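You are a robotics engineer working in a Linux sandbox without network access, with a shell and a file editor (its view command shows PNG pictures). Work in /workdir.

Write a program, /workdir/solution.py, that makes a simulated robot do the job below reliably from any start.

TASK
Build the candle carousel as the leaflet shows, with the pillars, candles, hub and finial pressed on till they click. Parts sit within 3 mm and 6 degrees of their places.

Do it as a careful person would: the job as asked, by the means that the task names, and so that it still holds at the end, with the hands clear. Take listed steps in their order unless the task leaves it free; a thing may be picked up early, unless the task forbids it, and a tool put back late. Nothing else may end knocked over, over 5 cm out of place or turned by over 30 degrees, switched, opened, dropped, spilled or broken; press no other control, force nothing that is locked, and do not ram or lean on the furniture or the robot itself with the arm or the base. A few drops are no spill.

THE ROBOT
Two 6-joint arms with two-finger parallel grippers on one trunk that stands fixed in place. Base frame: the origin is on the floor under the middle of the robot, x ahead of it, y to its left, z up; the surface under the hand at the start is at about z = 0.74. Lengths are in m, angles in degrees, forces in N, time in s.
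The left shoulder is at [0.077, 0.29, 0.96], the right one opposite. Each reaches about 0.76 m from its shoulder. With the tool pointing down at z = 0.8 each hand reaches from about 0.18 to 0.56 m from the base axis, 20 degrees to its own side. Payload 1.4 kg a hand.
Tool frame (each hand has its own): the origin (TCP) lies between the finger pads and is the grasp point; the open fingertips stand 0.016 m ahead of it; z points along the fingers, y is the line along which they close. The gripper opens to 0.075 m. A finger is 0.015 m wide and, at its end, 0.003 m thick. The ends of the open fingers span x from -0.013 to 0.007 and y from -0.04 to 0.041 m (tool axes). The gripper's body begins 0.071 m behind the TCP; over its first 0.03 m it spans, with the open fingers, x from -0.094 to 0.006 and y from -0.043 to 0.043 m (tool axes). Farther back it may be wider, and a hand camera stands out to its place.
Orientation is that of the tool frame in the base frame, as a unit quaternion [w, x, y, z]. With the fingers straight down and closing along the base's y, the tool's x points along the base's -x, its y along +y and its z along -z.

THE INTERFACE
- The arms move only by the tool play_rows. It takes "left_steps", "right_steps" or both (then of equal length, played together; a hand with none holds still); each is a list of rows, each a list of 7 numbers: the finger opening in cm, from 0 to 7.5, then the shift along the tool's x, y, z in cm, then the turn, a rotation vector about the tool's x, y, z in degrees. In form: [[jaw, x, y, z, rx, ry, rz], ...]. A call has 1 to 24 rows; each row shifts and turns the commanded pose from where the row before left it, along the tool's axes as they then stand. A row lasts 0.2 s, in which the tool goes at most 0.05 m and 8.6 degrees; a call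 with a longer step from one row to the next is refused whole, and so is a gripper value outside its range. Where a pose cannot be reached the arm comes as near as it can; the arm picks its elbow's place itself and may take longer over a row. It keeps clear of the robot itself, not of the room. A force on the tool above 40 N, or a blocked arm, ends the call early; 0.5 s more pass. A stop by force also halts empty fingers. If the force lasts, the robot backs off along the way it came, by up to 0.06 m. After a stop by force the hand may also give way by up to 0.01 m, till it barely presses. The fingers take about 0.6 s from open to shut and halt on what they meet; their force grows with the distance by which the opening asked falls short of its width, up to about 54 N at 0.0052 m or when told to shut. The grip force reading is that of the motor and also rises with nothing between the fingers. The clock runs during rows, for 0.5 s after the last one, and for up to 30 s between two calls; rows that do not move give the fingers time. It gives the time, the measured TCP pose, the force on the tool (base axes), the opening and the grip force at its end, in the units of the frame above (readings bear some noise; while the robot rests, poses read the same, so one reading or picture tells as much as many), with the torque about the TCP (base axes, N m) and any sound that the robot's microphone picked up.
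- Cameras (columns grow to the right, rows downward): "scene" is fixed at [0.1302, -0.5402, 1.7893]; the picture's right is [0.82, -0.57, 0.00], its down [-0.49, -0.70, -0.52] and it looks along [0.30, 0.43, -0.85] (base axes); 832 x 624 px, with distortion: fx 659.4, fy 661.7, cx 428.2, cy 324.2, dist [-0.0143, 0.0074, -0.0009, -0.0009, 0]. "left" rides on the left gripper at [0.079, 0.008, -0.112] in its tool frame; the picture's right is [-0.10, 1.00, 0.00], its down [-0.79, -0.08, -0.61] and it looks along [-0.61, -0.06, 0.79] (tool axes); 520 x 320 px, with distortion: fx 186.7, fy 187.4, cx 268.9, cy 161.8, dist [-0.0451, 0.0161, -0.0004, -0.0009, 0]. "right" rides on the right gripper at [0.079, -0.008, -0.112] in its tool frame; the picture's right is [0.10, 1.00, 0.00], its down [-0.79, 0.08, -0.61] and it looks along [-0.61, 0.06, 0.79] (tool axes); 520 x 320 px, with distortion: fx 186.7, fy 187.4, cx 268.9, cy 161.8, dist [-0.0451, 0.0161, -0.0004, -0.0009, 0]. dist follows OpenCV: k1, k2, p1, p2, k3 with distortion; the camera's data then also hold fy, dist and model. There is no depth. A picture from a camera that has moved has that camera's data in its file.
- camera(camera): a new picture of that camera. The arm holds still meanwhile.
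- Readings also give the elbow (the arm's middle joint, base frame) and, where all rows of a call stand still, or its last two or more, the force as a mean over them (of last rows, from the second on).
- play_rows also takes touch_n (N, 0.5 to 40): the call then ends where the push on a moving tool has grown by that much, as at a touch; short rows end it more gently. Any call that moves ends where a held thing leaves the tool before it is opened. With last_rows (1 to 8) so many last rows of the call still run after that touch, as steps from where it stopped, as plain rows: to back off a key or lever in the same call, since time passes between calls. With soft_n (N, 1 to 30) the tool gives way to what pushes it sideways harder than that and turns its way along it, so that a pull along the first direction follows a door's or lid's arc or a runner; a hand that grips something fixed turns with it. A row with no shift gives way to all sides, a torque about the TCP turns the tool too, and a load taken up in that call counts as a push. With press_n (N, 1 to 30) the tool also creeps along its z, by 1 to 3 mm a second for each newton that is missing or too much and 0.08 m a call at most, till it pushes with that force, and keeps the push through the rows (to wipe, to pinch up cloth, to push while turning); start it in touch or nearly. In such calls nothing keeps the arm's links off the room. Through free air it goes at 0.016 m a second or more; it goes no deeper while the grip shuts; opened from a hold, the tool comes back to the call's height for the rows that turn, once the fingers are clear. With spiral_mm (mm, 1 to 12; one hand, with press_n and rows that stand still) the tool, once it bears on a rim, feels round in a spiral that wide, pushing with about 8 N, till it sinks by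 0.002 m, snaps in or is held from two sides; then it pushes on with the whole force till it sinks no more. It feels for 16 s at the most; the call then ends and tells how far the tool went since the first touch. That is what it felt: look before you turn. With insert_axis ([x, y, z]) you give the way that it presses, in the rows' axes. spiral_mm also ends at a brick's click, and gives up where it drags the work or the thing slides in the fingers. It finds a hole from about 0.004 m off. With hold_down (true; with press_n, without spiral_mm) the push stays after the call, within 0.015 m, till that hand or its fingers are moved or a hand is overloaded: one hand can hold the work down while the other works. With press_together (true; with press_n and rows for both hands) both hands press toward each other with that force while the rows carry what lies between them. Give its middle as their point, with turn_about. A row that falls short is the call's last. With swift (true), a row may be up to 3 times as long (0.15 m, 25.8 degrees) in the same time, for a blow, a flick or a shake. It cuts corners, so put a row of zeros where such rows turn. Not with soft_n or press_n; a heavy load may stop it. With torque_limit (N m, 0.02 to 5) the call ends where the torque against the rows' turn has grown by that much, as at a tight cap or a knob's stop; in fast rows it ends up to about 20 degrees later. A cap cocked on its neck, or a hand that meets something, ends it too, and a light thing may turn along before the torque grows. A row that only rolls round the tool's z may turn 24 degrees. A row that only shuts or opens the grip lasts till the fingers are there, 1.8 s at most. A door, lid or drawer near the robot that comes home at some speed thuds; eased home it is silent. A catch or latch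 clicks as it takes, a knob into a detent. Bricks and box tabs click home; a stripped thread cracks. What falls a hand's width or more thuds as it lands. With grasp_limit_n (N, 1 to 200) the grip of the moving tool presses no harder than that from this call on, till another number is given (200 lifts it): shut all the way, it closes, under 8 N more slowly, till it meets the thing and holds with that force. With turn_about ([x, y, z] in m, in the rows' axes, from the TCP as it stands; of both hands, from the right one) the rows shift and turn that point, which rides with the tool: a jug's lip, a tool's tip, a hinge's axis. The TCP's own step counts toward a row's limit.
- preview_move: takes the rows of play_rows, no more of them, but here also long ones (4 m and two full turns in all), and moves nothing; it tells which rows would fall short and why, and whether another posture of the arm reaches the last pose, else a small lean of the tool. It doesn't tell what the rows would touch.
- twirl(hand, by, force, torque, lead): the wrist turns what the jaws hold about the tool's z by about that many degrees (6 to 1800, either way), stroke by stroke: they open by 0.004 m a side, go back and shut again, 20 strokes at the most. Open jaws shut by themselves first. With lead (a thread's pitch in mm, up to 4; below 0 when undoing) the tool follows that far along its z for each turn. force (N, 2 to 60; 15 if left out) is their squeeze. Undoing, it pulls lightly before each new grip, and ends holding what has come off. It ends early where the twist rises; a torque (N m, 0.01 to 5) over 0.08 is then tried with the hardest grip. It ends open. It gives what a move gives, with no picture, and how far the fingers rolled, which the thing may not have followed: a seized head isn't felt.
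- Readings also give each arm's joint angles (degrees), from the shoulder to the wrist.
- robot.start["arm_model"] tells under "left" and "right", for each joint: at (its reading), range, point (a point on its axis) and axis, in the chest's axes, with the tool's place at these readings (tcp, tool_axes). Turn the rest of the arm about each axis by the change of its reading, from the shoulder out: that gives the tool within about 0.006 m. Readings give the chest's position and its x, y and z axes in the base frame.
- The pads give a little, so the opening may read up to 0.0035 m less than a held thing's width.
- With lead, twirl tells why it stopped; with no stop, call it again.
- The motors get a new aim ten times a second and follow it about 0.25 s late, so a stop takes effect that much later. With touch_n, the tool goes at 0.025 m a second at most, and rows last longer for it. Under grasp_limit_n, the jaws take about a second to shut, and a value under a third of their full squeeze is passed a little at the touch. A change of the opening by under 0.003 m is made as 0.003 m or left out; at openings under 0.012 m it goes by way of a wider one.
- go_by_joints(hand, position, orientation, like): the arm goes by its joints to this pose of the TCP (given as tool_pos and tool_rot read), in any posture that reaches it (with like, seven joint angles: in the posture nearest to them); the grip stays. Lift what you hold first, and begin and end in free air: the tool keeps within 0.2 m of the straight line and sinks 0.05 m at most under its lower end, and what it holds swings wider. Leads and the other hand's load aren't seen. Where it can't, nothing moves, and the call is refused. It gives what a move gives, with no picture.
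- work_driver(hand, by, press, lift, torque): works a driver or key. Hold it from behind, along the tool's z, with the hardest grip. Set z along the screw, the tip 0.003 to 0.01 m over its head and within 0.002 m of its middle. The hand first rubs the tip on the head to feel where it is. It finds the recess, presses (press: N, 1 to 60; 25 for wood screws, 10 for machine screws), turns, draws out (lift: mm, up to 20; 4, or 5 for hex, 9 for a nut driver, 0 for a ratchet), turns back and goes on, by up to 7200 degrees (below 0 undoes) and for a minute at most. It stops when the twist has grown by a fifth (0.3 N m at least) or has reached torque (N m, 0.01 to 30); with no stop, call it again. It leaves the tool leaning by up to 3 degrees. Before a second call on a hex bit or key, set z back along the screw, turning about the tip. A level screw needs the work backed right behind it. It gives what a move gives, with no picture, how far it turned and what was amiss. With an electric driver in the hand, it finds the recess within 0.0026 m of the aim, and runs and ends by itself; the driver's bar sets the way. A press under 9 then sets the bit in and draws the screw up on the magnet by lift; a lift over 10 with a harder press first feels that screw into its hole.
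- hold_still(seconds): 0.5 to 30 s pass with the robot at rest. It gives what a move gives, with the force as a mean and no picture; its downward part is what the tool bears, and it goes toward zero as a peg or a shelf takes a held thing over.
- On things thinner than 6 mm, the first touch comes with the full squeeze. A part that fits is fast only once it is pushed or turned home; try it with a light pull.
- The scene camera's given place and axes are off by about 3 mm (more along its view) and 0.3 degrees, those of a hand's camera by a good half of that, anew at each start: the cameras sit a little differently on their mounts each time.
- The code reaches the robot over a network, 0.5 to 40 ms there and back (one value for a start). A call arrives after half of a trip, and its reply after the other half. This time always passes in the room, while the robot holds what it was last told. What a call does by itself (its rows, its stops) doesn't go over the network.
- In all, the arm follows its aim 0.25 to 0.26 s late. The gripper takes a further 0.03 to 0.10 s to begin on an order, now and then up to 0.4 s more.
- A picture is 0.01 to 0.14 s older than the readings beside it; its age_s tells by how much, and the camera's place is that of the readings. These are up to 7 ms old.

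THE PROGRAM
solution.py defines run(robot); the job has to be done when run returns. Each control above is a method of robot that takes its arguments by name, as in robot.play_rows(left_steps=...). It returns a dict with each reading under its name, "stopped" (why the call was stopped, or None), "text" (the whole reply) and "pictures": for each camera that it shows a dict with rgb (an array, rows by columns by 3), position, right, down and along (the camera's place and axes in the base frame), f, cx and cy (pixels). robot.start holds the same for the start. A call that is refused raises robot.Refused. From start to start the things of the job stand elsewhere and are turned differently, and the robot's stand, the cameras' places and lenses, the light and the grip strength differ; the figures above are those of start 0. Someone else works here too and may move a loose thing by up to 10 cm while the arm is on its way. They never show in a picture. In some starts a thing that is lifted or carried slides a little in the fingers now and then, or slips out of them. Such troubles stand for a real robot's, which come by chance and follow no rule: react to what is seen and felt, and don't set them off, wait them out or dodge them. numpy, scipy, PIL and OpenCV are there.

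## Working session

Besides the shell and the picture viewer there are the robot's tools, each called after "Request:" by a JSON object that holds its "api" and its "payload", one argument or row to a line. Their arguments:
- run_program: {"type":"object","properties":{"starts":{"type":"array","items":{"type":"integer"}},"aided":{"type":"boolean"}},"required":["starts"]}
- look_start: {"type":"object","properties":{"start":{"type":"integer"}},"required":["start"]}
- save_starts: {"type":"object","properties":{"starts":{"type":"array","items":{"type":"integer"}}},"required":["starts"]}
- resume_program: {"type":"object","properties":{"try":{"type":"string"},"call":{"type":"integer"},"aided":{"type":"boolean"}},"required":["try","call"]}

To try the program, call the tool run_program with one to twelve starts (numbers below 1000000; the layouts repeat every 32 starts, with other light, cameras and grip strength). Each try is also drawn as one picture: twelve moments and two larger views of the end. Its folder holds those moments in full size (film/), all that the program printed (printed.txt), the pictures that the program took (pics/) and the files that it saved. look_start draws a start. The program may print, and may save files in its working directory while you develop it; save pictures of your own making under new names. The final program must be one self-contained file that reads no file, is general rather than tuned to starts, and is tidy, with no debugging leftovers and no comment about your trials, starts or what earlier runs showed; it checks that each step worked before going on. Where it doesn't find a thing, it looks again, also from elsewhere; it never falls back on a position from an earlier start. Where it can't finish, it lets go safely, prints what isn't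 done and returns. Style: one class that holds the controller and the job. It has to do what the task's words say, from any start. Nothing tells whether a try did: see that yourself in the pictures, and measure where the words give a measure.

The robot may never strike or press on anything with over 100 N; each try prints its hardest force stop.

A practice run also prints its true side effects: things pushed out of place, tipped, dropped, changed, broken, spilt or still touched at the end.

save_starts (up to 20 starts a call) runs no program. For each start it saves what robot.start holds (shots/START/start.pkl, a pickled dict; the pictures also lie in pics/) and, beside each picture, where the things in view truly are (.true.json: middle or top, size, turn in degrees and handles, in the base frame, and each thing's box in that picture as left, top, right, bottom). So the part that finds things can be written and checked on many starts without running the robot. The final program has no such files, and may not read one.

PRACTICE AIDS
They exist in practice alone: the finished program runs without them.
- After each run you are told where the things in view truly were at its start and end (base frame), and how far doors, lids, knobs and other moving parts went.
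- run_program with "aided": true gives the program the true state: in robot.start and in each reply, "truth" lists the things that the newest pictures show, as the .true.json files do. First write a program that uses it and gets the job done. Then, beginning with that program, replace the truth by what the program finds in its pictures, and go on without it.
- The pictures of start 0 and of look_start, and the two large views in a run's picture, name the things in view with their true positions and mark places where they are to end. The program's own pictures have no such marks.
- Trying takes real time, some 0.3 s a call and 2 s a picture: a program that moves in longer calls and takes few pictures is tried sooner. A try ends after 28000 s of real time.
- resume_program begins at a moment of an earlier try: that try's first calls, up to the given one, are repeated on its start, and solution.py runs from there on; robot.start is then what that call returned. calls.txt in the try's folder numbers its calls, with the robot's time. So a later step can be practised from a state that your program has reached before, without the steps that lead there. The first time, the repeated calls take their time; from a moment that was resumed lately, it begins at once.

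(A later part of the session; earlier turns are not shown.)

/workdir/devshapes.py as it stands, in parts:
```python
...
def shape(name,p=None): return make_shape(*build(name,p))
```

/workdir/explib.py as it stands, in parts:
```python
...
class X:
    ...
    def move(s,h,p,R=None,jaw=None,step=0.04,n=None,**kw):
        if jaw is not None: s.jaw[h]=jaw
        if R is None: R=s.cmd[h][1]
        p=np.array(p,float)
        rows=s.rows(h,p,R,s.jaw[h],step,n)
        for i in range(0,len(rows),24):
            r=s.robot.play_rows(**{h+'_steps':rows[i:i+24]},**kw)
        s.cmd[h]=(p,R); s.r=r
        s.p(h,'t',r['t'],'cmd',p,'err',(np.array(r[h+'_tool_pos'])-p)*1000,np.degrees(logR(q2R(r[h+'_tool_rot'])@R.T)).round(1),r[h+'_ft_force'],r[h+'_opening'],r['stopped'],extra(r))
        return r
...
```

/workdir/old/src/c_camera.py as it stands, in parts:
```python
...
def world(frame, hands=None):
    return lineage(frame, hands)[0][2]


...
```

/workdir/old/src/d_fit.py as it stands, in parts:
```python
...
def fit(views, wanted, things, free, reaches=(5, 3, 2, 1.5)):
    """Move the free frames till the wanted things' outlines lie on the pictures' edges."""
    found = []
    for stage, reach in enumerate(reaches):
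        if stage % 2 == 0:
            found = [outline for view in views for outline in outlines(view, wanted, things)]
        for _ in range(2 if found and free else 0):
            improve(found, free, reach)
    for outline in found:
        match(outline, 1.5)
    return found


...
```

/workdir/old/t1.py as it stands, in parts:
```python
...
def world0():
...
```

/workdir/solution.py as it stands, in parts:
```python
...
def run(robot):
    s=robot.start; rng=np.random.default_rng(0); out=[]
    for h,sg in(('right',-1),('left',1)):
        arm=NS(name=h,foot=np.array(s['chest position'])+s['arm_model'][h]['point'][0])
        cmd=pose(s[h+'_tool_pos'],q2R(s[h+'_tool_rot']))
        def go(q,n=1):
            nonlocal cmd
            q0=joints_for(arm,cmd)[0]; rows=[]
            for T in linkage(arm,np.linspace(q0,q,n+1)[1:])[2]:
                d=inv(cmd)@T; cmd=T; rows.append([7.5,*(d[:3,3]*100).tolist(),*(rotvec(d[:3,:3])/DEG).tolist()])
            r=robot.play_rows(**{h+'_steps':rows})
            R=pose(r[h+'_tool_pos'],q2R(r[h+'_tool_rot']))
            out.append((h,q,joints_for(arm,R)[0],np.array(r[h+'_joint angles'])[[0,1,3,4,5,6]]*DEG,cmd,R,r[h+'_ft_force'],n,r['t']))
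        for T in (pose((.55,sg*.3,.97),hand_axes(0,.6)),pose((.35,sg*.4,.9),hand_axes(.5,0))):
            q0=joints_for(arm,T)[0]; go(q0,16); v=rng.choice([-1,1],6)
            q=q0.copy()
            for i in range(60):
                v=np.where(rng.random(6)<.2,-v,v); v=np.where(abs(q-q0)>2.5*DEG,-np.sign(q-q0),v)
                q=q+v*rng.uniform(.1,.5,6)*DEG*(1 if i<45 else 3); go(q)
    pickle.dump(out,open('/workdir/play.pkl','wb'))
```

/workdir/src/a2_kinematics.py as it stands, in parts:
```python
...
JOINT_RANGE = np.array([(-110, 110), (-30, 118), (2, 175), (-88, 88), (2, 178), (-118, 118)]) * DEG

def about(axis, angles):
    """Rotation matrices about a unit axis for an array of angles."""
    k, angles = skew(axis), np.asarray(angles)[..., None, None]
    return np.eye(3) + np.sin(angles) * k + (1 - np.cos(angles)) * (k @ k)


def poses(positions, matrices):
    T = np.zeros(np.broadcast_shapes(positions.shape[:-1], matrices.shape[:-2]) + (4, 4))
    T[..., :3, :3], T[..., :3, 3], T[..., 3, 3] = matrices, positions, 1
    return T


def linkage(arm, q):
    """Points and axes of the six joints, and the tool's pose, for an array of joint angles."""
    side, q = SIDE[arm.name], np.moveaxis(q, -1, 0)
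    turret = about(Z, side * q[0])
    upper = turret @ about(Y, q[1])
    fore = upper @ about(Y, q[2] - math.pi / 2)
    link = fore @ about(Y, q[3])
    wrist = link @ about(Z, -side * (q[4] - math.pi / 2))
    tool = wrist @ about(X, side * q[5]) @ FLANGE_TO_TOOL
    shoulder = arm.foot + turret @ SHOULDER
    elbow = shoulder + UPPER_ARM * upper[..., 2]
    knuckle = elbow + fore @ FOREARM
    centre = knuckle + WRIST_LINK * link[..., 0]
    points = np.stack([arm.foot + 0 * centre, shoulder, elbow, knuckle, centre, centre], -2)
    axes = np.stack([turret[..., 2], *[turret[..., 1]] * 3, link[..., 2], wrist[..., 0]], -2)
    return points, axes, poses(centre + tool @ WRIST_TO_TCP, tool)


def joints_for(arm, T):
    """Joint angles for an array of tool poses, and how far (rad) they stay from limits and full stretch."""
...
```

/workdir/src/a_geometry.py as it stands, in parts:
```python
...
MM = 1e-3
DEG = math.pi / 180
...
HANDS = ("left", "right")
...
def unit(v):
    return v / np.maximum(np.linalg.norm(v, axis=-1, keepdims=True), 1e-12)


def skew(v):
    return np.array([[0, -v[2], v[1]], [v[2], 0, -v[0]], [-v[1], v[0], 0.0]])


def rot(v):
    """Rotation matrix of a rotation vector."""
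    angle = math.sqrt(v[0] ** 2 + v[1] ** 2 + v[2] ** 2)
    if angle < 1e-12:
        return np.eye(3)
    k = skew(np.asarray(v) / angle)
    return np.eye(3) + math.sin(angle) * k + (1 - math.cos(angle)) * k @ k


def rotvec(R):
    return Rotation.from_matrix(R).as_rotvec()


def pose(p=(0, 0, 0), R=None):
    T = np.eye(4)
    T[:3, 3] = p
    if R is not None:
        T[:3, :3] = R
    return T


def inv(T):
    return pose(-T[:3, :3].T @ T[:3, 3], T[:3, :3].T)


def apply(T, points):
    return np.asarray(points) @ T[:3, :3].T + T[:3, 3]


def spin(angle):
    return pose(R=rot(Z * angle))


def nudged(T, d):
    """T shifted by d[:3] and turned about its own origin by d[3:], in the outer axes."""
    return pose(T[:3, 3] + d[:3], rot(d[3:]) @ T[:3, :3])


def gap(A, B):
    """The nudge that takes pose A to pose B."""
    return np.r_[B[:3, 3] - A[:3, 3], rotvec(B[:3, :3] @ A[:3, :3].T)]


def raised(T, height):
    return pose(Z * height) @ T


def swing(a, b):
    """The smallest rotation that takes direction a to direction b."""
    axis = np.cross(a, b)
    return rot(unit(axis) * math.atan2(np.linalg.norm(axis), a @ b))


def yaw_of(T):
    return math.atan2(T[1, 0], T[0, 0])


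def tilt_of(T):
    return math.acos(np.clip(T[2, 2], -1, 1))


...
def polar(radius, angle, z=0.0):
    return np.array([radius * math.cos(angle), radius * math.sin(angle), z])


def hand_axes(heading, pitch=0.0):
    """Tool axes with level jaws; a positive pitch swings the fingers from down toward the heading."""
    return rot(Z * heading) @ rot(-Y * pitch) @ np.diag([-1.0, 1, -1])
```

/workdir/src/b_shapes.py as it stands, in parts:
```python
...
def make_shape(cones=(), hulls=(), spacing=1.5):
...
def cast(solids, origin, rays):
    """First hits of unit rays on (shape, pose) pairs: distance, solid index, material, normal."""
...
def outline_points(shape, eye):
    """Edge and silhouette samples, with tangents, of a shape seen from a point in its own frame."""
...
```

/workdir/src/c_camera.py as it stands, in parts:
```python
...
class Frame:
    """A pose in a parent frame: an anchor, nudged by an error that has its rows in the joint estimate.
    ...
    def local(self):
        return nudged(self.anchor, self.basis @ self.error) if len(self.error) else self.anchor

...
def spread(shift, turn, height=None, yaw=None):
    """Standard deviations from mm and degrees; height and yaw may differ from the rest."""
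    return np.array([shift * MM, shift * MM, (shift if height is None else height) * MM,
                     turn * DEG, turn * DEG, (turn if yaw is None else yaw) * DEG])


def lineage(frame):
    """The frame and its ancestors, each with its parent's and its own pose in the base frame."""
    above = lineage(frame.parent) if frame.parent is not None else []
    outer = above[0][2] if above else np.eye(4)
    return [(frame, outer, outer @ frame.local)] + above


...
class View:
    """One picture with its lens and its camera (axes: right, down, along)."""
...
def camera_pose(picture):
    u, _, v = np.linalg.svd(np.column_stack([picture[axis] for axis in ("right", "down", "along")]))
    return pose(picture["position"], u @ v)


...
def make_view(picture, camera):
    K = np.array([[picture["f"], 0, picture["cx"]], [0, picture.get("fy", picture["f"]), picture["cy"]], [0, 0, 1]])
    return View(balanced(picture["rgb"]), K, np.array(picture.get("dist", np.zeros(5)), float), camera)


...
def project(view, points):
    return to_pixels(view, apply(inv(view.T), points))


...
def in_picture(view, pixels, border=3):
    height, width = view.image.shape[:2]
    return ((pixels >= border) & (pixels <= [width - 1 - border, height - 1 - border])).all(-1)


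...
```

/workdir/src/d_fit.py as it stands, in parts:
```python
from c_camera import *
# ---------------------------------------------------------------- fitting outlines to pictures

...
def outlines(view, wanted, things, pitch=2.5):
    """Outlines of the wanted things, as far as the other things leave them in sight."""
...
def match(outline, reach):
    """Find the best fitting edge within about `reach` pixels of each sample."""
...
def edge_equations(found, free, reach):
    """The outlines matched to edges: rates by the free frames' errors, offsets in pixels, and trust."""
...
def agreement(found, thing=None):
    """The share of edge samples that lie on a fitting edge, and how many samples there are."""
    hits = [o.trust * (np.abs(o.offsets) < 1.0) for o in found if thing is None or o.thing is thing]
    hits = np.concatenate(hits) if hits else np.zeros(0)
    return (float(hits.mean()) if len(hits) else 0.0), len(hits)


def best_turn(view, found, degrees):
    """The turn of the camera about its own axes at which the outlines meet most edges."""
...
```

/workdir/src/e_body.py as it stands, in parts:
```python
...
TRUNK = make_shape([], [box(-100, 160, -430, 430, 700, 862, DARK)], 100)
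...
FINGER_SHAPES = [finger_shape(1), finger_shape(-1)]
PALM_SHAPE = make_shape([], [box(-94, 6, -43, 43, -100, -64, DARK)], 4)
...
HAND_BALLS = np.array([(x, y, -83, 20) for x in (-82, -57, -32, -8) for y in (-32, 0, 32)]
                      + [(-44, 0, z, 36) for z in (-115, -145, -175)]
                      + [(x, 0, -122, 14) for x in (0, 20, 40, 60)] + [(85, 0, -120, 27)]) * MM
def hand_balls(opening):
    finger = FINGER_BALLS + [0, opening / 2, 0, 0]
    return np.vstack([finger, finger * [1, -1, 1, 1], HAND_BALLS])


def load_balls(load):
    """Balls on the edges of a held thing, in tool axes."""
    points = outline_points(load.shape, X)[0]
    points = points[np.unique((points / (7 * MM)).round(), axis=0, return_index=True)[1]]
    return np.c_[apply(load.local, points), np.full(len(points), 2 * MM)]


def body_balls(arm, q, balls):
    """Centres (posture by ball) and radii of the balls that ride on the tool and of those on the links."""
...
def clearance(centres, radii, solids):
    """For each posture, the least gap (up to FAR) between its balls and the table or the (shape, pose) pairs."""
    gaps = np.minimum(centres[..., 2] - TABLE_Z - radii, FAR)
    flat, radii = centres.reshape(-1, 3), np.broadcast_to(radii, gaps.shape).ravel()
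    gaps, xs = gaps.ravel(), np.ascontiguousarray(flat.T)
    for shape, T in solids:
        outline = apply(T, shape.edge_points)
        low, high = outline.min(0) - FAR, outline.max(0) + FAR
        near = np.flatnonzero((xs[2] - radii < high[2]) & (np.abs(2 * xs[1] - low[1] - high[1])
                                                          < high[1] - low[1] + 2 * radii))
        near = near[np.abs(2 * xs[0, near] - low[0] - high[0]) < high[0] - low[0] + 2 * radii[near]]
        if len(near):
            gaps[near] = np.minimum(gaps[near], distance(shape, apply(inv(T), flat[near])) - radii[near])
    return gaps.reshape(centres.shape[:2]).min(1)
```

```bash
cd /workdir; cat > /tmp/w.py <<'E'
import sys; sys.path[:0]=['/workdir/old/src','/workdir/old']; sys.path.append('/workdir')
from d_fit import *
import pickle
views,W,mounts=pickle.load(open('/workdir/calib1.pkl','rb'))
out={k:(v.kind,world(v)) for k,v in W.items()}
for k,(kind,T) in out.items(): print(k,T[:3,3].round(4),round(yaw_of(T)/DEG,1),round(tilt_of(T)/DEG,1),T[:3,2].round(2))
pickle.dump(out,open('/workdir/world0.pkl','wb'))
E
python3 /tmp/w.py
sed -i 's/^TRUNK = .*/TRUNK = make_shape([cone for y in (-300, 300) for cone in lathe([(866, 55), (990, 55)], DARK, (60, y))],\n                   [box(-100, 166, -430, 430, 700, 866, DARK)], 100)/' src/e_body.py
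python3 - <<'E'
p='/workdir/src/a_geometry.py'; s=open(p).read()
a=s.index('def skew'); b=s.index('def inv')
s=s[:a]+'''def skew(v):
    return np.cross(np.eye(3), np.asarray(v, float)[..., None, :])


def rot(v):
    """Rotation matrices of rotation vectors."""
    v = np.asarray(v, float)
    return cv2.Rodrigues(v)[0] if v.ndim == 1 else Rotation.from_rotvec(v.reshape(-1, 3)).as_matrix().reshape(
        v.shape + (3,))


def rotvec(R):
    return Rotation.from_matrix(R).as_rotvec()


def pose(p=(0, 0, 0), R=np.eye(3)):
    """Homogeneous poses from positions and rotation matrices."""
    p = np.asarray(p)
    T = np.zeros(max(p.shape[:-1], R.shape[:-2], key=len) + (4, 4))
    T[..., :3, :3], T[..., :3, 3], T[..., 3, 3] = R, p, 1
    return T


'''+s[b:]
s=s.replace('''def spin(angle):
    return pose(R=rot(Z * angle))''','''def about(axis, angles):
    """Rotation matrices about a unit axis."""
    k, angles = skew(axis), np.asarray(angles)[..., None, None]
    return np.eye(3) + np.sin(angles) * k + (1 - np.cos(angles)) * (k @ k)


def spin(angle):
    return pose(R=about(Z, angle))''')
s=s.replace('return pose(T[:3, 3] + d[:3], rot(d[3:]) @ T[:3, :3])','return pose(T[..., :3, 3] + d[..., :3], rot(d[..., 3:]) @ T[..., :3, :3])')
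s=s.replace('return rot(Z * heading) @ rot(-Y * pitch) @ np.diag([-1.0, 1, -1])','return about(Z, heading) @ about(-Y, pitch) @ np.diag([-1.0, 1, -1])')
open(p,'w').write(s)
p='/workdir/src/a2_kinematics.py'; s=open(p).read()
a=s.index('def about'); b=s.index('def linkage')
s=s[:a]+s[b:]
s=s.replace('poses(centre','pose(centre')
s+='''

# The readings miss joint offsets, sag under the arm's weight, offsets of tool and foot, and a passing slack.
LINK_MASSES = ((2, 0.65), (3, 0.6), (4, 0.35), (5, 0.7))     # the joint at which each lies, kg
SAG = np.array([0, 0, 0.5, 1.0]) * DEG                      # per N m, joints 2 to 5
SLACK = np.r_[[0.7 * MM] * 3, [0.25 * DEG] * 3]
ARM_SPREAD = np.r_[np.array([1, 1, 1, 2.5, 2.5, 2.5]) * DEG, np.array([0.15, 0.2, 1, 1.5]) * DEG,
                   [1.5 * MM] * 3, [0.5 * DEG] * 3, [5 * MM] * 3, [0.4 * DEG] * 3, SLACK]


def error_basis(arm, q):
    """How each of the errors above nudges the tool at these joint angles."""
    points, axes, T = linkage(arm, q)
    tcp, R = T[..., :3, 3], T[..., :3, :3]
    jacobian = np.concatenate([np.cross(axes, tcp[..., None, :] - points), axes], -1).swapaxes(-1, -2)
    centres = np.concatenate([points[..., :5, :], apply(np.eye(4), tcp - R @ [0.044, 0, 0.1])[..., None, :]], -2)
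    torque = sum((np.cross(centres[..., at, None, :] - points, -9.81 * mass * Z) * axes).sum(-1) * (np.arange(6) < at)
                 for at, mass in LINK_MASSES)
    tool, foot, same = (np.tile(np.eye(6), q.shape[:-1] + (1, 1)) for _ in range(3))
    tool[..., :3, :3] = tool[..., 3:, 3:] = R
    foot[..., :3, 3:] = -skew(tcp - arm.foot)
    return np.concatenate([jacobian, (jacobian * torque[..., None, :])[..., 1:5], tool, foot, same], -1)


def reading_for(arm, T):
    """What the arm reads when its tool truly has the poses T."""
    reading = T
    for _ in range(2):
        reading = nudged(T, -error_basis(arm, joints_for(arm, reading)[0]) @ arm.hand.error)
    return reading
'''
s=s.replace("apply(np.eye(4), tcp - R @ [0.044, 0, 0.1])[..., None, :]","(tcp - R @ [0.044, 0, 0.1])[..., None, :]")
open(p,'w').write(s)
E
cat > src/f_control.py <<'E'
from e_body import *
# ---------------------------------------------------------------- the controller and the job

WIDE = 0.075


class Trouble(Exception):
    """A step that did not work as planned."""


@dataclass(eq=False)
class Arm:
    name: str
    foot: np.ndarray
    hand: Frame                 # anchored at the reading
    camera: Frame
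    fingers: list
    command: np.ndarray
    jaw: float = WIDE
    opening: float = WIDE
    joints: np.ndarray = None
    load: Frame = None


class Carousel:
    """Finds the kit's parts, builds the carousel from them and checks each step."""

    def __init__(self, robot):
        self.robot = robot
        self.state, self.covariance, self.used = np.zeros(330), np.zeros((330, 330)), 0
        self.things, self.robot_parts = [], []
        self.arms = [self.make_arm(name, robot.start) for name in HANDS]
        self.scene = self.track(Frame(camera_pose(robot.start["pictures"]["scene"])), spread(3, 0.3, 4))
        self.read(robot.start)

    def make_arm(self, name, start):
        reading = tool_pose(start, name)
        hand = self.track(Frame(reading), ARM_SPREAD)
        hand.error[6:10] = SAG
        camera = self.track(Frame(inv(reading) @ camera_pose(start["pictures"][name]), hand), spread(1.8, 0.2))
        fingers = [Frame(pose(), hand, "finger", shape) for shape in FINGER_SHAPES]
        self.robot_parts += fingers + [Frame(pose(), hand, "palm", PALM_SHAPE)]
        foot = np.add(start["chest position"], start["arm_model"][name]["point"][0])
        return Arm(name, foot, hand, camera, fingers, reading)

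    # ------------------------------------------------------------ the joint estimate

    def track(self, frame, deviations):
        """Let the frame's error start afresh at zero with these standard deviations."""
        if not len(frame.rows):
            frame.rows = np.arange(self.used, self.used + len(deviations))
            frame.error, frame.basis = self.state[self.used:self.used + len(deviations)], np.eye(6, len(deviations))
            self.used += len(deviations)
        frame.error[:] = self.covariance[frame.rows] = self.covariance[:, frame.rows] = 0
        self.loosen(frame, deviations)
        return frame

    def loosen(self, frame, deviations):
        self.covariance[frame.rows, frame.rows] += deviations ** 2

    def assume(self, thing, T, parent, deviations):
        """Take the thing to have pose T and to move with that parent from now on."""
        thing.parent, thing.anchor = parent, T if parent is None else inv(parent.T) @ T
        self.track(thing, deviations)

    def doubt(self, frame):
        """Standard deviations of the frame's pose in its parent."""
        return np.sqrt(np.diag(frame.basis @ self.covariance[np.ix_(frame.rows, frame.rows)] @ frame.basis.T))

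    def fit(self, views, wanted, free, reaches, prior=None):
        """Move the free frames till the wanted things' outlines lie on the pictures' edges.

        Returns the outlines, and the rows and information with which `learn` narrows the covariance.
        """
        rows = np.concatenate([frame.rows for frame in free])
        prior = self.state.copy() if prior is None else prior
        spread_of, found, information = self.covariance[np.ix_(rows, rows)], [], np.zeros((len(rows), len(rows)))
        for stage, reach in enumerate(reaches):
            if stage % 2 == 0:
                found = [o for view in views for o in outlines(view, wanted, self.things + self.robot_parts)]
            for _ in range(2 if found else 0):
                rates, offsets, trust = edge_equations(found, free, reach)
                drift = (self.state - prior)[rows]
                offsets = offsets + rates @ drift
                for scale in (reach, 0.5 * reach, max(0.6, 0.3 * reach)):
                    weight = trust / (1 + ((offsets - rates @ drift) / scale) ** 2) ** 2 / max(1, reach / 2) ** 2
                    information = rates.T @ (rates * weight[:, None])
                    gain = np.linalg.solve(np.eye(len(rows)) + information @ spread_of, rates.T @ (weight * offsets))
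                    drift = spread_of @ gain
                self.state[:] = prior + self.covariance[:, rows] @ gain
        for outline in found:
            match(outline, 1.5)
        return found, (rows, information)

    def learn(self, rows, information):
        columns = self.covariance[:, rows]
        self.covariance -= columns @ np.linalg.solve(np.eye(len(rows)) + information @ columns[rows],
                                                     information) @ columns.T
        self.covariance = (self.covariance + self.covariance.T) / 2

    # ------------------------------------------------------------ moving

    def read(self, reply):
        """Take over the readings of both arms."""
        for arm in self.arms:
            joints = np.delete(reply[arm.name + "_joint angles"], 2) * DEG
            if arm.joints is not None:
                rows, kept = arm.hand.rows[-6:], math.exp(-np.linalg.norm(joints - arm.joints) / (25 * DEG))
                self.state[rows] *= kept
                self.covariance[rows] *= kept
                self.covariance[:, rows] *= kept
                self.covariance[rows, rows] += (1 - kept ** 2) * SLACK ** 2
            arm.joints, arm.opening = joints, reply[arm.name + "_opening"]
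            arm.hand.anchor, arm.hand.basis = tool_pose(reply, arm.name), error_basis(arm, joints)
            for finger, sign in zip(arm.fingers, (1, -1)):
                finger.anchor = pose(sign * arm.opening / 2 * Y)

    def play(self, arm, targets, **options):
        """Command the tool through these poses, one row each. Returns the last reply."""
        for first in range(0, len(targets), 24):
            rows = []
            for T in targets[first:first + 24]:
                step, arm.command = inv(arm.command) @ T, T
                rows.append([100 * arm.jaw, *(100 * step[:3, 3]).tolist(), *(rotvec(step[:3, :3]) / DEG).tolist()])
            reply = self.robot.play_rows(**{arm.name + "_steps": rows}, **options)
            self.read(reply)
            if reply["stopped"] or "out of reach" in reply["text"]:
                arm.command = arm.hand.anchor
                if not options:
                    raise Trouble(f"the {arm.name} arm was held up")
                break
        return reply

    def line(self, arm, target, stride):
        """Commanded poses on the straight way to a target."""
        way = gap(arm.command, target)
        count = math.ceil(max(np.linalg.norm(way[:3]) / stride, np.linalg.norm(way[3:]) / (4 * DEG), 0.5))
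        return list(nudged(arm.command, np.linspace(0, 1, count + 1)[1:, None] * way))

    def glide(self, arm, goal, stride=0.012, **options):
        """Move the tool straight to a true pose."""
        return self.play(arm, self.line(arm, reading_for(arm, goal), stride), **options)

    def set_jaw(self, arm, jaw):
        arm.jaw = min(jaw, WIDE)
        self.play(arm, [arm.command])

    def settle(self, arm, goal, across=0.5 * MM, along=1.5 * MM, point=np.zeros(3), tries=6):
        """Creep till a point that rides with the tool is where it would be at the goal, despite friction."""
        for _ in range(tries):
            miss = apply(goal, point) - apply(arm.hand.T, point)
            if np.linalg.norm(miss[:2]) < across and abs(miss[2]) < along:
                break
            turn = 0.5 * gap(arm.hand.T, goal)[3:]
            shift = miss * (1, 1, 0.8) - np.cross(turn, goal[:3, :3] @ point)
            self.play(arm, self.line(arm, nudged(arm.command, np.r_[shift, turn]), 0.006))

    def solids(self, arm, ignored=()):
        """What the arm has to keep clear of."""
        return [(TRUNK, pose())] + [(thing.shape, thing.T) for thing in self.things
                                    if thing is not arm.load and thing not in ignored]

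    def room(self, arm, q, balls, solids):
        """The arm's clearance from the solids and from the other arm in each of these postures."""
        other = self.arms[1 - self.arms.index(arm)]
        centres, radii = body_balls(arm, q, balls)
        theirs, their_radii = body_balls(other, other.joints[None], BULK)
        ours, our_radii = body_balls(arm, q, BULK)
        apart = np.linalg.norm(ours[:, :, None] - theirs[0], axis=-1) - our_radii[:, None] - their_radii
        return np.minimum(clearance(centres, radii, solids), apart.min((1, 2)))

    def route(self, arm, goal):
        """A clear way to a true pose, as postures with their clearances."""
        balls = hand_balls(max(arm.jaw, arm.opening))
        balls = np.vstack([balls, load_balls(arm.load)]) if arm.load else balls
        solids, start = self.solids(arm), arm.hand.T
        first, last = joints_for(arm, np.array([start, goal]))[0]
        ends = self.room(arm, np.array([first, last]), balls, solids)
        for plans in via_postures(arm, start, goal):
            paths = [posture_path(arm, [first, *vias, last]) for vias in plans]
            rooms = np.split(self.room(arm, np.vstack([q for q, _ in paths]), balls, solids),
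                             np.cumsum([len(q) for q, _ in paths])[:-1])
            options = []
            for (q, travelled), room in zip(paths, rooms):
                needed = np.minimum(np.minimum(ends[0] + 0.15 * travelled, ends[1] + 0.15 * (travelled[-1] - travelled))
                                    - 2 * MM, 14 * MM)
                if (room >= needed).all():
                    options.append(((np.diff(travelled) / stride_for(room[1:])).sum(), q, travelled, room))
            if options:
                return min(options, key=lambda option: option[0])[1:]
        raise Trouble(f"no clear way for the {arm.name} arm")

    def travel(self, arm, goal):
        """Move to a true pose around whatever stands in the way, slowly where there is little room."""
        q, travelled, room = self.route(arm, goal)
        stride = np.minimum(stride_for(room), 0.012 + 0.4 * np.minimum(travelled, travelled[-1] - travelled))
        clock = np.r_[0, np.cumsum(np.diff(travelled) / np.minimum(stride[1:], stride[:-1]))]
        ticks = np.linspace(0, clock[-1], math.ceil(clock[-1] + 0.01) + 1)[1:]
        q = np.stack([np.interp(ticks, clock, column) for column in q.T], 1)
        self.play(arm, list(reading_for(arm, linkage(arm, q)[2])))
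        arm.command = nudged(arm.command, 0.3 * gap(arm.command, arm.hand.anchor))

    def park(self, arm):
        if np.abs(arm.joints - PARKED).max() > 10 * DEG:
            self.travel(arm, linkage(arm, PARKED)[2])

    # ------------------------------------------------------------ looking

    def picture(self, arm=None):
        name = arm.name if arm else "scene"
        return make_view(self.robot.camera(camera=name)["pictures"][name], arm.camera if arm else self.scene)

    def look(self, arm=None):
        """Take a picture and bring the estimate into line with it."""
        view, prior = self.picture(arm), self.state.copy()
        wanted = self.things + (arm.fingers if arm else [])
        free = list({frame: 0 for end in wanted + [view.camera] for frame, _, _ in lineage(end) if len(frame.rows)})
        for thing in self.things:
            self.loosen(thing, spread(0.1, 0.05, 0.03))
        unsure = self.doubt(arm.hand)[3:].max() / DEG if arm else 0
        if unsure > 0.6:
            fixed = [thing for thing in self.things if thing is not arm.load]
            turn = best_turn(view, outlines(view, fixed, self.things + self.robot_parts, 6), min(6, 2.5 * unsure))
            nudge = gap(arm.hand.T, view.T @ pose(R=rot(turn)) @ inv(arm.camera.local))
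            pull = self.covariance[:, arm.hand.rows] @ arm.hand.basis.T
            self.state += pull @ np.linalg.solve(arm.hand.basis @ pull[arm.hand.rows], nudge)
        found, evidence = self.fit([view], wanted, free, (6, 4, 3, 2, 1.5) if unsure > 0.6 else (4, 3, 2, 1.5), prior)
        self.learn(*evidence)
        view.cache["found"] = found
        return view
E
cat >> src/e_body.py <<'E'


PARKED = np.array([-55, -5, 75, 65, 90, 0]) * DEG
BULK = np.array([(0, 0, -10, 50), (-45, 0, -65, 75), (-44, 0, -150, 45), (85, 0, -120, 35)]) * MM


def stride_for(room):
    return np.clip(0.008 + 0.9 * room, 0.01, 0.042)


def posture_path(arm, corners):
    """Postures along straight lines in joint space, and a length in which the tool's turn counts too."""
    q = np.vstack([corners[0]] + [np.linspace(a, b, math.ceil(np.abs((b - a) * LEVERS).sum() / 0.025) + 2)[1:]
                                  for a, b in zip(corners, corners[1:])])
    T = linkage(arm, q)[2]
    turns = np.linalg.norm(np.diff(T[:, :3, :3], axis=0), axis=(1, 2)) / math.sqrt(2)
    steps = np.maximum(np.linalg.norm(np.diff(T[:, :3, 3], axis=0), axis=1), 0.3 * turns)
    return q, np.r_[0, np.cumsum(np.maximum(steps, 0.2 * np.abs(np.diff(q, axis=0)).max(1)) + 1e-6)]


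LEVERS = np.array([0.5, 0.4, 0.35, 0.2, 0.15, 0.1])


def via_postures(arm, start, goal):
    """Batches of ever more roundabout choices of postures to pass between two poses."""
    def within_reach(*tools):
        q, slack = joints_for(arm, np.array(tools))
        return [list(q)] if slack.min() > 3 * DEG else []

    def backed(T, height, back):
        return raised(T, height) @ pose(-back * Z)

    plans = [[]]
    for top in (0, 0.87, 0.95, 1.02):
        for back in (0, 0.06):
            plans += within_reach(*(backed(T, max(0.03, top - T[2, 3] - back), back) for T in (start, goal)))
    yield plans
    rng, ends = np.random.default_rng(0), joints_for(arm, np.array([start, goal]))[0]
    for _ in range(5):
        plans = []
        for _ in range(40):
            out, back = (within_reach(backed(T, *rng.uniform(0, (0.16, 0.1)))) for T in (start, goal))
            middle = ends[0] + rng.random(6) * (ends[1] - ends[0]) + rng.normal(0, 12 * DEG, 6)
            middle[1:3] += rng.random() * (PARKED[1:3] - middle[1:3])
            middle = np.clip(middle, JOINT_RANGE[:, 0] + 8 * DEG, JOINT_RANGE[:, 1] - 8 * DEG)
            plans.append(sum(out, []) + [middle] + sum(back, []))
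        yield plans
E
cat >> src/a2_kinematics.py <<'E'


def tool_pose(reply, name):
    return pose(reply[name + "_tool_pos"], Rotation.from_quat(np.roll(reply[name + "_tool_rot"], -1)).as_matrix())
E
cat > build.py <<'E'
"""concatenate src/*.py into job.py"""
import glob,re
order='a_geometry a2_kinematics b_shapes b2_parts c_camera d_fit d2_detect e_body e2_grips f_control g_find h_plan i_job'.split()
import os
out=[]
for n in order:
    p=f'/workdir/src/{n}.py'
    if not os.path.exists(p): continue
    s=re.sub(r'^from \w+ import \*\n','',open(p).read()).strip('\n')
    out.append(('\n' if s.startswith(' ') else '\n\n')*bool(out)+s+'\n')
open('/workdir/job.py','w').write(''.join(out))
E
cat > dev.py <<'E'
"""development helpers: logging subclass, overlays"""
import sys,os,time,pickle; sys.path.insert(0,'/workdir')
from job import *
np.set_printoptions(precision=1,suppress=True,linewidth=190)
def draw(view,things,scale=2,crop=None,only=None,col=(0,255,255)):
    im=cv2.resize(np.clip(view.image[...,::-1],0,255).astype(np.uint8),None,fx=scale,fy=scale,interpolation=cv2.INTER_CUBIC)
    eye=view.T[:3,3]; solids=[(t.shape,t.T) for t in things]
    for t,(sh,T) in zip(things,solids):
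        if only is not None and t not in only: continue
        p,_=outline_points(sh,apply(inv(T),eye)); p=apply(T,p)
        uv=project(view,p); ok=in_picture(view,uv)
        if not ok.any(): continue
        p=p[ok];uv=uv[ok]
        dep=cast(solids,eye,unit(p-eye))[0]
        for u in uv[dep>np.linalg.norm(p-eye,axis=1)-1e-3]:
            x,y=np.round((u+0.5)*scale-0.5).astype(int); im[y:y+1+(scale>4),x:x+1+(scale>4)]=col
    if crop is not None:
        x,y,w=crop; pad=int(w*scale)+2
        im=cv2.copyMakeBorder(im,pad,pad,pad,pad,0); x0=int((np.clip(x,0,view.image.shape[1])-w/2)*scale)+pad;y0=int((np.clip(y,0,view.image.shape[0])-w/2)*scale)+pad
        im=im[y0:y0+int(w*scale),x0:x0+int(w*scale)]
    return im
def tile(ims,cols,out='/workdir/v/m.png'):
    h=max(i.shape[0] for i in ims);w=max(i.shape[1] for i in ims);rows=(len(ims)+cols-1)//cols
    M=np.zeros((rows*h,cols*w,3),np.uint8)
    for k,i in enumerate(ims): M[k//cols*h:k//cols*h+i.shape[0],k%cols*w:k%cols*w+i.shape[1]]=i
    cv2.imwrite(out,M)
def extra(r):
    std=('t:','left_','right_','chest','left joints','right joints')
    return ' | '.join(l for l in r['text'].split('\n') if l and not l.startswith(std))
def mm(d): return np.r_[d[:3]/MM,d[3:]/DEG]
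class Dev(Carousel):
    verbose=True
    def __init__(s,robot):
        s.f=open('log.txt','w'); s.n=0; s.t0=time.time(); s.t=0; os.makedirs('looks',exist_ok=True)
        super().__init__(robot)
    def p(s,*a): print(f'[{s.t:.0f}]',*a,file=s.f,flush=True)
    def play(s,arm,targets,**o):
        r=super().play(arm,targets,**o); s.t=r['t']; s.last=r
        if s.verbose or extra(r): s.p(' play',arm.name[0],len(targets),o or '','at',arm.hand.T[:3,3]/MM,'lag',mm(gap(arm.command,arm.hand.anchor)),'F',r[arm.name+'_ft_force'],'w',round(arm.opening/MM,1),extra(r))
        return r
    def picture(s,arm=None):
        v=super().picture(arm); s.n+=1; v.cache['n']=s.n; return v
    def snap(s,v,tag=''):
        th=s.things+s.robot_parts
        pickle.dump(dict(image=np.clip(v.image,0,255).astype(np.uint8),K=v.K,dist=v.dist,T=v.T,tag=tag,things=[(t.kind,t.T) for t in th],hands=[a.hand.T for a in s.arms]),open(f'looks/{v.cache["n"]:03d}.pkl','wb'))
    def look(s,arm=None,*a,**k):
        before=arm.hand.T if arm else s.scene.T; t=time.time()
        v=super().look(arm,*a,**k); f=v.cache['found']
        s.p('LOOK',v.cache['n'],arm.name if arm else 'scene','moved',mm(gap(before,arm.hand.T if arm else s.scene.T)),'%.2fs'%(time.time()-t),' '.join('%s %.2f/%d'%(o.thing.kind[:4],*agreement([o])) for o in f if len(o.points)>8))
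        if arm and arm.load: s.p('   load',mm(gap(arm.load.anchor,arm.load.local)),'+-',mm(s.doubt(arm.load)))
        s.snap(v); return v
def load_look(path):
    d=pickle.load(open(path,'rb')); v=View(d['image'].astype(np.float32),d['K'],d['dist'],Frame(d['T'])); th=[];k=0
    for kind,T in d['things']:
        sh=FINGER_SHAPES[k%2] if kind=='finger' else PALM_SHAPE if kind=='palm' else SHAPES[kind]; k+=kind=='finger'
        th.append(Frame(T,None,kind,sh))
    return v,th,d
E
cat > show.py <<'E'
"""show.py run cols scale n[:kind[:width]] ... -> v/m.png (suffix r on n = raw)"""
from dev import *
import glob
run=glob.glob(f'/workdir/runs/{int(sys.argv[1]):03d}_*')[0]; cols=int(sys.argv[2]); sc=float(sys.argv[3]); ims=[]
for a in sys.argv[4:]:
    a=a.split(':'); raw=a[0].endswith('r'); v,th,d=load_look(f'{run}/looks/{int(a[0].rstrip("r")):03d}.pkl'); crop=None
    if len(a)>1:
        if a[1]=='tcp': p=min((H[:3,3] for H in d['hands']),key=lambda p:np.linalg.norm(project(v,p)-v.K[:2,2])+1000*np.linalg.norm(p-v.T[:3,3]))
        elif a[1] in 'LR': p=d['hands']['LR'.index(a[1])][:3,3]
        else:
            k=a[1].rstrip('0123456789'); t=[t for t in th if t.kind==k][int(a[1][len(k):] or 0)]; p=apply(t.T,t.shape.centre)
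        crop=(*project(v,p),int(a[2]) if len(a)>2 else 120)
    im=draw(v,th,sc,crop,only=[] if raw else None); cv2.putText(im,a[0],(3,14),0,.5,(255,255,255)); ims.append(im)
tile(ims,cols)
E
python3 build.py; python3 -c "import dev"
```

```text
base [0.504  0.1016 0.74  ] -92.5 0.0 [0. 0. 1.]
rack [ 0.3711 -0.1383  0.74  ] -2.1 0.0 [0. 0. 1.]
pillar0 [ 0.428  -0.0882  0.75  ] -2.1 0.0 [0. 0. 1.]
candle0 [ 0.373  -0.0863  0.746 ] -2.1 0.2 [0. 0. 1.]
pillar1 [ 0.4262 -0.1403  0.75  ] -2.1 0.1 [-0.  0.  1.]
candle1 [ 0.3711 -0.1384  0.746 ] -2.1 0.2 [-0.  0.  1.]
pillar2 [ 0.4242 -0.1923  0.75  ] -2.1 0.1 [-0.  0.  1.]
candle2 [ 0.3692 -0.1904  0.746 ] -2.1 0.3 [-0.  0.  1.]
tree0 [ 0.4853 -0.1215  0.74  ] 0.0 0.0 [0. 0. 1.]
tree1 [0.272  0.0059 0.74  ] 0.0 0.0 [0. 0. 1.]
tree2 [ 0.2992 -0.0453  0.74  ] 0.0 0.0 [0. 0. 1.]
yoke [ 0.618  -0.3525  0.74  ] -166.9 0.0 [0. 0. 1.]
tray [0.4128 0.3908 0.74  ] 0.1 0.0 [0. 0. 1.]
vane4 [0.4885 0.391  0.7646] -0.2 1.8 [0.03 0.02 1.  ]
hub [0.2995 0.0928 0.74  ] 45.5 0.0 [0. 0. 1.]
finial [ 0.2653 -0.1314  0.7493] -70.8 90.0 [-0.94 -0.33 -0.  ]
turntable [ 0.3487 -0.3322  0.7409] 110.3 25.0 [-0.38 -0.19  0.91]
block [ 0.3992 -0.3126  0.74  ] 10.5 0.0 [0. 0. 1.]
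vanel0 [0.3832 0.5201 0.7516] 64.6 31.4 [-0.41  0.32  0.85]
vanel1 [0.3566 0.2759 0.7533] 60.9 30.0 [-0.4   0.3   0.87]
vanel2 [0.5436 0.2831 0.7512] 10.0 31.0 [0.03 0.51 0.86]
vanel3 [0.6944 0.5461 0.751 ] -177.5 31.1 [-0.1  -0.51  0.86]
vanel4 [0.7095 0.4278 0.751 ] -95.0 28.5 [ 0.45 -0.16  0.88]
```

```bash
cd /workdir; python3 - <<'E'
p='/workdir/src/f_control.py'; s=open(p).read()
s=s.replace('''    def assume(self, thing, T, parent, deviations):
        """Take the thing to have pose T and to move with that parent from now on."""
        thing.parent, thing.anchor = parent, T if parent is None else inv(parent.T) @ T
        self.track(thing, deviations)
''','''    def assume(self, thing, T, parent, deviations, pivot=None):
        """Take the thing to have pose T and to move with that parent; it may be turned about its pivot."""
        thing.parent, thing.anchor = parent, T if parent is None else inv(parent.T) @ T
        self.track(thing, deviations)
        thing.basis[:3, 3:] = skew(thing.anchor[:3, :3] @ (thing.shape.centre if pivot is None else pivot))
''')
open(p,'w').write(s)
E
cat > src/e2_grips.py <<'E'
from e_body import *
# ---------------------------------------------------------------- ways to hold the parts

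ALL_ROUND = np.arange(24) * 15 * DEG
PITCHES = np.arange(-130, 131, 10) * DEG
JAW_PLAY = 14 * MM
HOVER = 35 * MM


@dataclass
class Spot:
    """Where a part may be held (mm), and how wide it is there; `heading` is None where it is round."""
    point: tuple
    width: float
    depth: float = 3        # how far ahead of the TCP the point lies
    cost: float = 0
    heading: float = None


SPOTS = {
    "turntable": [Spot((0, 0, 100), 14.2), Spot((0, 0, 123), 16.2, cost=0.1), Spot((0, 0, 165), 7.4, cost=0.6)],
    "tree": [Spot((0, 0, 24), 24, 7), Spot((0, 0, 37), 22, 7, 0.3)],
    "pillar": [Spot((0, 0, 85), 15.8), Spot((0, 0, 110), 16.5, cost=0.3)],
    "candle": [Spot((0, 0, 45), 13.8), Spot((0, 0, 57), 13.8, 6, 0.3)],
    "yoke": [Spot((0, 0, 19), 27.4, 9)] + [Spot(tuple(polar(45, a, 7)), 29.6, 11, 0.8, a + turn)
                                           for a in THIRDS + 90 * DEG for turn in (0, math.pi)],
    "hub": [Spot((0, 0, 20), 56, 7)],
    "vane": [Spot((x, 0, 5.4), 9.8, depth, cost + 0.1 * (depth - 9), turn)
             for x, cost in ((8, 0), (22, 0.3)) for depth in (9, 12) for turn in (0, math.pi)],
    "finial": [Spot((0, 0, 22), 19, 9), Spot((0, 0, 22), 19, 5, 0.1)],
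}


def grip_poses(spot, pitches=PITCHES):
    """The tool's poses in the part's frame that hold it at this spot."""
    return pose(np.array(spot.point) * MM, hand_axes(spot.heading or 0, pitches)) @ pose((2 * MM, 0, -spot.depth * MM))


def way_out(tools):
    """The steepest way up for the tool along the plane of its pads."""
    across = tools[..., :3, 1]
    return unit(Z - across * across[..., 2:])


def above(tools, height):
    return pose(tools[..., :3, 3] + height * way_out(tools), tools[..., :3, :3])
E
cat > src/h_plan.py <<'E'
    # ------------------------------------------------------------ choosing grips

    def rate(self, arm, tools, width, solids, rise=HOVER):
        """The cost of each tool pose, come down to from above with open jaws; infinite where it cannot be."""
        costs, flat = np.full(tools.shape[:-2], np.inf), tools.reshape(-1, 4, 4)
        lowest = (flat[:, 2, :3] @ HAND_BALLS[:, :3].T + flat[:, 2, 3:] - HAND_BALLS[:, 3]).min(1)
        both = np.stack([flat, above(flat, rise)])
        chosen = np.flatnonzero((lowest > TABLE_Z) & (joints_for(arm, both)[1].min(0) > -4 * DEG))
        if len(chosen):
            slack = joints_for(arm, reading_for(arm, both[:, chosen]))[1].min(0)
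            chosen, slack = chosen[slack > 2 * DEG], slack[slack > 2 * DEG]
        if len(chosen):
            q, balls = joints_for(arm, both[:, chosen])[0], hand_balls(min(width * MM + JAW_PLAY, WIDE))
            room = clearance(*body_balls(arm, q[0], balls), solids)
            clear = room > 0.5 * MM
            room[clear] = np.minimum(room[clear], clearance(*body_balls(arm, q[1, clear], balls), solids))
            wrist = np.abs(q[0, :, 4] - math.pi / 2) / (70 * DEG)
            cost = 2 * np.exp(-slack / (6 * DEG)) + 3 * np.exp(-room / (3 * MM)) + 2 * wrist ** 4
            costs.reshape(-1)[chosen] = np.where(room > 0.5 * MM, cost, np.inf)
        return costs
E
python3 - <<'E'
p='/workdir/src/e_body.py'; s=open(p).read()
s=s.replace("return gaps.reshape(centres.shape[:2]).min(1)","return gaps.reshape(centres.shape[:2]).min(1)")
open(p,'w').write(s)
E
cat > exp.py <<'E'
"""experiment helpers for start 0 with a known world"""
from dev import *
class Exp(Dev):
    def world0(s):
        W=pickle.load(open('/workdir/world0.pkl','rb')); s.W={}
        for k,(kind,T) in W.items():
            t=Frame(T,None,kind,SHAPES[kind]); flat=kind in('base','rack','tray','block','yoke','hub')
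            s.assume(t,T,None,spread(1,0,0,1) if flat else spread(1,1,.5)); s.things.append(t); s.W[k]=t
        s.things.append(Frame(pose((.9,0.08,.74)),None,'leaflet',make_shape([],[box(-160,60,-220,220,0,240,OTHER)],100)))
        SHAPES['leaflet']=s.things[-1].shape
        s.L,s.R=s.arms
    def calibrate(s,arm):
        sg=-SIDE[arm.name]
        for p,hd,pt in (((.40,.15,1.0),-25,20),((.42,.3,.98),30,20),((.45,.10,.99),-70,30),((.4,.0,1.0),-35,50)):
            s.travel(arm,pose((p[0],sg*p[1],p[2]),hand_axes(sg*hd*DEG,pt*DEG))); s.look(arm)
        s.p('err',arm.hand.error[:10]/DEG,arm.hand.error[10:13]/MM,arm.hand.error[16:19]/MM,'mount',mm(arm.camera.error))
    def best(s,arm,part,goals,spot,pitches,rise=HOVER,spins=ALL_ROUND):
        G=grip_poses(spot,np.array(pitches)*DEG); sp=spin(ALL_ROUND) if spot.heading is None else np.eye(4)[None]
        A=(part.T@sp)[:,None]@G; a=s.rate(arm,A,spot.width,s.solids(arm))
        B=(goals[:,None]@spin(spins)).reshape(-1,4,4)[:,None]@G; b=s.rate(arm,B,spot.width,s.solids(arm,[part]),rise)
        c=a.min(0)+b.min(0); k=c.argmin(); s.p('best',a.min(0),b.min(0),pitches[k]); assert np.isfinite(c[k])
        return inv(part.T)@A[a[:,k].argmin(),k],B[b[:,k].argmin(),k]
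    def grab(s,arm,part,G,spot,lift=.04,**o):
        arm.jaw=min(WIDE,spot.width*MM+JAW_PLAY); s.travel(arm,above(part.T@G,HOVER)); s.look(arm)
        s.glide(arm,above(part.T@G,.003),.008); s.settle(arm,part.T@G,1*MM,1*MM); s.look(arm); s.settle(arm,part.T@G,1*MM,1*MM)
        s.p('before grip',mm(gap(arm.hand.T,part.T@G)))
        arm.jaw=0; s.play(arm,[arm.command],**o)
        pt=np.array(spot.point)*MM; L=inv(arm.hand.T)@part.T; c=apply(L,pt)
        n=L[:3,:3]@G[:3,1] if spot.heading is not None else unit(Y-L[:3,2]*L[1,2])
        Rn=swing(n,Y)@L[:3,:3]; L=pose(c*[1,0,1]-Rn@pt,Rn)
        s.assume(part,arm.hand.T@L,arm.hand,np.array([1*MM,.4*MM,1*MM,1*DEG,2.5*DEG,1*DEG]),pt); arm.load=part
        s.glide(arm,raised(arm.hand.T,lift),.008); s.look(arm)
    def tool_for(s,arm,seatT,tool,free=True):
        """tool pose that puts the load at the seat, near the planned tool pose"""
        L=arm.load.local
        if free: seatT=seatT@spin(yaw_of(inv(seatT)@tool@L))
        return seatT@inv(L)
    def observe(s,arm,point,dist=.2):
        """put the other arm's camera to look at point from the side"""
        o=s.arms[1-s.arms.index(arm)]; rng=np.random.default_rng(0); n=3000
        az=rng.uniform(-np.pi,np.pi,n); T=pose(np.zeros(3),hand_axes(az,rng.uniform(0,1.2,n)))
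        cam=T@o.camera.local; d=rng.uniform(.17,.3,n); aimdir=cam[:,:3,:3]@unit(np.array([0,-.3,1]))
        T[:,:3,3]=point-d[:,None]*aimdir-cam[:,:3,3]
        q,sl=joints_for(o,T); ok=sl>8*DEG; T,q,d,aimdir=T[ok],q[ok],d[ok],aimdir[ok]
        room=s.room(o,q,hand_balls(WIDE),s.solids(o)); mine=unit(point-arm.camera.T[:3,3])
        c=d*5+abs(aimdir@arm.hand.T[:3,0])+abs(aimdir[:,2])+np.where(room>.02,0,99)
        s.p('observe',c.min()); s.travel(o,T[c.argmin()]); return o
E
cat > solution.py <<'E'
import sys; sys.path.insert(0,'/workdir')
from exp import *
def run(robot):
    s=Exp(robot); s.world0(); R,L=s.R,s.L; W=s.W; base=W['base']
    s.park(L); s.look(); s.calibrate(R); s.park(R); s.calibrate(L); s.park(L)
    part=W['pillar0']; spot=SPOTS['pillar'][0]; seat=pose((*np.array(PILLAR_SPOTS[2])*MM,16*MM))
    G,tool=s.best(R,part,(base.T@seat@pose(-.012*Z))[None],spot,[30,40])
    s.grab(R,part,G,spot)
    at=lambda h: s.tool_for(R,raised(base.T@seat,h),tool)
    s.travel(R,at(.025)); s.look(R); tip=R.load.local[:3,3]
    s.glide(R,at(.005),.008); s.settle(R,at(.004),point=tip); s.look(R); s.p('tip',apply(inv(base.T@seat),part.T[:3,3])/MM)
    s.observe(R,part.T[:3,3]+.04*Z); s.look(L); s.p('tip by L',apply(inv(base.T@seat),part.T[:3,3])/MM,mm(gap(part.anchor,part.local)))
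    s.look(R); s.settle(R,at(.003),point=R.load.local[:3,3]); s.look(L); s.look(R); s.p('tip',apply(inv(base.T@seat),part.T[:3,3])/MM)
    for i in range(7):
        s.play(R,[raised(R.command,-.002),raised(R.command,-.004)]); s.p('tip by reading',apply(inv(base.T@seat),part.T[:3,3])/MM)
        s.loosen(part,spread(.5,.5)); s.loosen(base,spread(.5,0,0,.3)); s.covariance[R.hand.rows[-6:],R.hand.rows[-6:]]+=(2*SLACK)**2
        s.look(L); s.look(R); s.p('tip',apply(inv(base.T@seat),part.T[:3,3])/MM)
    R.jaw=.035; s.play(R,[R.command]); s.assume(part,part.T,base,spread(1,1)); R.load=None; s.glide(R,R.hand.T@pose(-.05*Z)); s.look(R); s.look(L)
    s.p('final',apply(inv(base.T@seat),part.T[:3,3])/MM,tilt_of(part.T)/DEG)
E
python3 build.py; python3 -c "import solution"
```

```text
(no output)
```

Request:
{"api": "run_program", "payload": {
  "starts": [0],
  "aided": true
}}

```text
start 0: the program crashed; ended at 4 s after 2 calls; force stops 0; side effects: none; picture: runs/012_start0/film.png
truly, at the start (base frame, m): carousel base middle [0.504, 0.101, 0.756], turned -93.0 degrees; turntable middle [0.311, -0.35, 0.83], turned -70.0 degrees; fir tree middle [0.485, -0.121, 0.771], turned -172.0 degrees; fir tree middle [0.272, 0.006, 0.771], turned 43.0 degrees; fir tree middle [0.299, -0.045, 0.771], turned -175.0 degrees; three-armed yoke middle [0.622, -0.37, 0.752], turned -167.0 degrees; vane middle [0.405, 0.566, 0.747], turned 64.0 degrees; vane middle [0.381, 0.321, 0.752], turned 61.0 degrees; vane middle [0.593, 0.293, 0.747], turned 10.0 degrees; vane middle [0.642, 0.541, 0.747], turned -177.0 degrees; vane middle [0.54, 0.39, 0.767], turned 0.0 degrees; vane middle [0.705, 0.375, 0.747], turned -95.0 degrees; pillar middle [0.428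, -0.088, 0.825], turned -92.0 degrees; candle middle [0.373, -0.086, 0.783], turned -92.0 degrees; pillar middle [0.426, -0.14, 0.825], turned -92.0 degrees; candle middle [0.371, -0.138, 0.783], turned -92.0 degrees
truly, at the end (base frame, m): carousel base middle [0.504, 0.101, 0.756], turned -93.0 degrees; turntable middle [0.311, -0.35, 0.83], turned -70.0 degrees; fir tree middle [0.485, -0.121, 0.771], turned -172.0 degrees; fir tree middle [0.272, 0.006, 0.771], turned 43.0 degrees; fir tree middle [0.299, -0.045, 0.771], turned -175.0 degrees; three-armed yoke middle [0.622, -0.37, 0.752], turned -167.0 degrees; vane middle [0.405, 0.566, 0.747], turned 64.0 degrees; vane middle [0.381, 0.321, 0.752], turned 61.0 degrees; vane middle [0.593, 0.293, 0.747], turned 10.0 degrees; vane middle [0.642, 0.541, 0.747], turned -177.0 degrees; vane middle [0.54, 0.39, 0.767], turned 0.0 degrees; vane middle [0.705, 0.375, 0.747], turned -95.0 degrees; pillar middle [0.428, -0.088, 0.825], turned -92.0 degrees; candle middle [0.373, -0.086, 0.783], turned -92.0 degrees; pillar middle [0.426, -0.14, 0.825], turned -92.0 degrees; candle middle [0.371, -0.138, 0.783], turned -92.0 degrees
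Traceback (most recent call last):
  File "solution.py", line 5, in run
    s.park(L); s.look(); s.calibrate(R); s.park(R); s.calibrate(L); s.park(L)
               ~~~~~~^^
  File "/workdir/dev.py", line 48, in look
    v=super().look(arm,*a,**k); f=v.cache['found']
  File "/workdir/job.py", line 1046, in look
    self.loosen(thing, spread(0.1, 0.05, 0.03))
    ~~~~~~~~~~~^^^^^^^^^^^^^^^^^^^^^^^^^^^^^^^^
  File "/workdir/job.py", line 885, in loosen
    self.covariance[frame.rows, frame.rows] += deviations ** 2
ValueError: operands could not be broadcast together with shapes (0,) (6,) (0,)
```

```bash
cd /workdir; cut -c1-230 $(ls -d runs/* | tail -1)/log.txt
```

```text
[4]  play l 17  at [ 258.8  582.7 1159.9] lag [ 0.5 -0.4 -2.  -0.5  0.4  0. ] F [-0.9, -0.6, -2.3] w 75.1 
```

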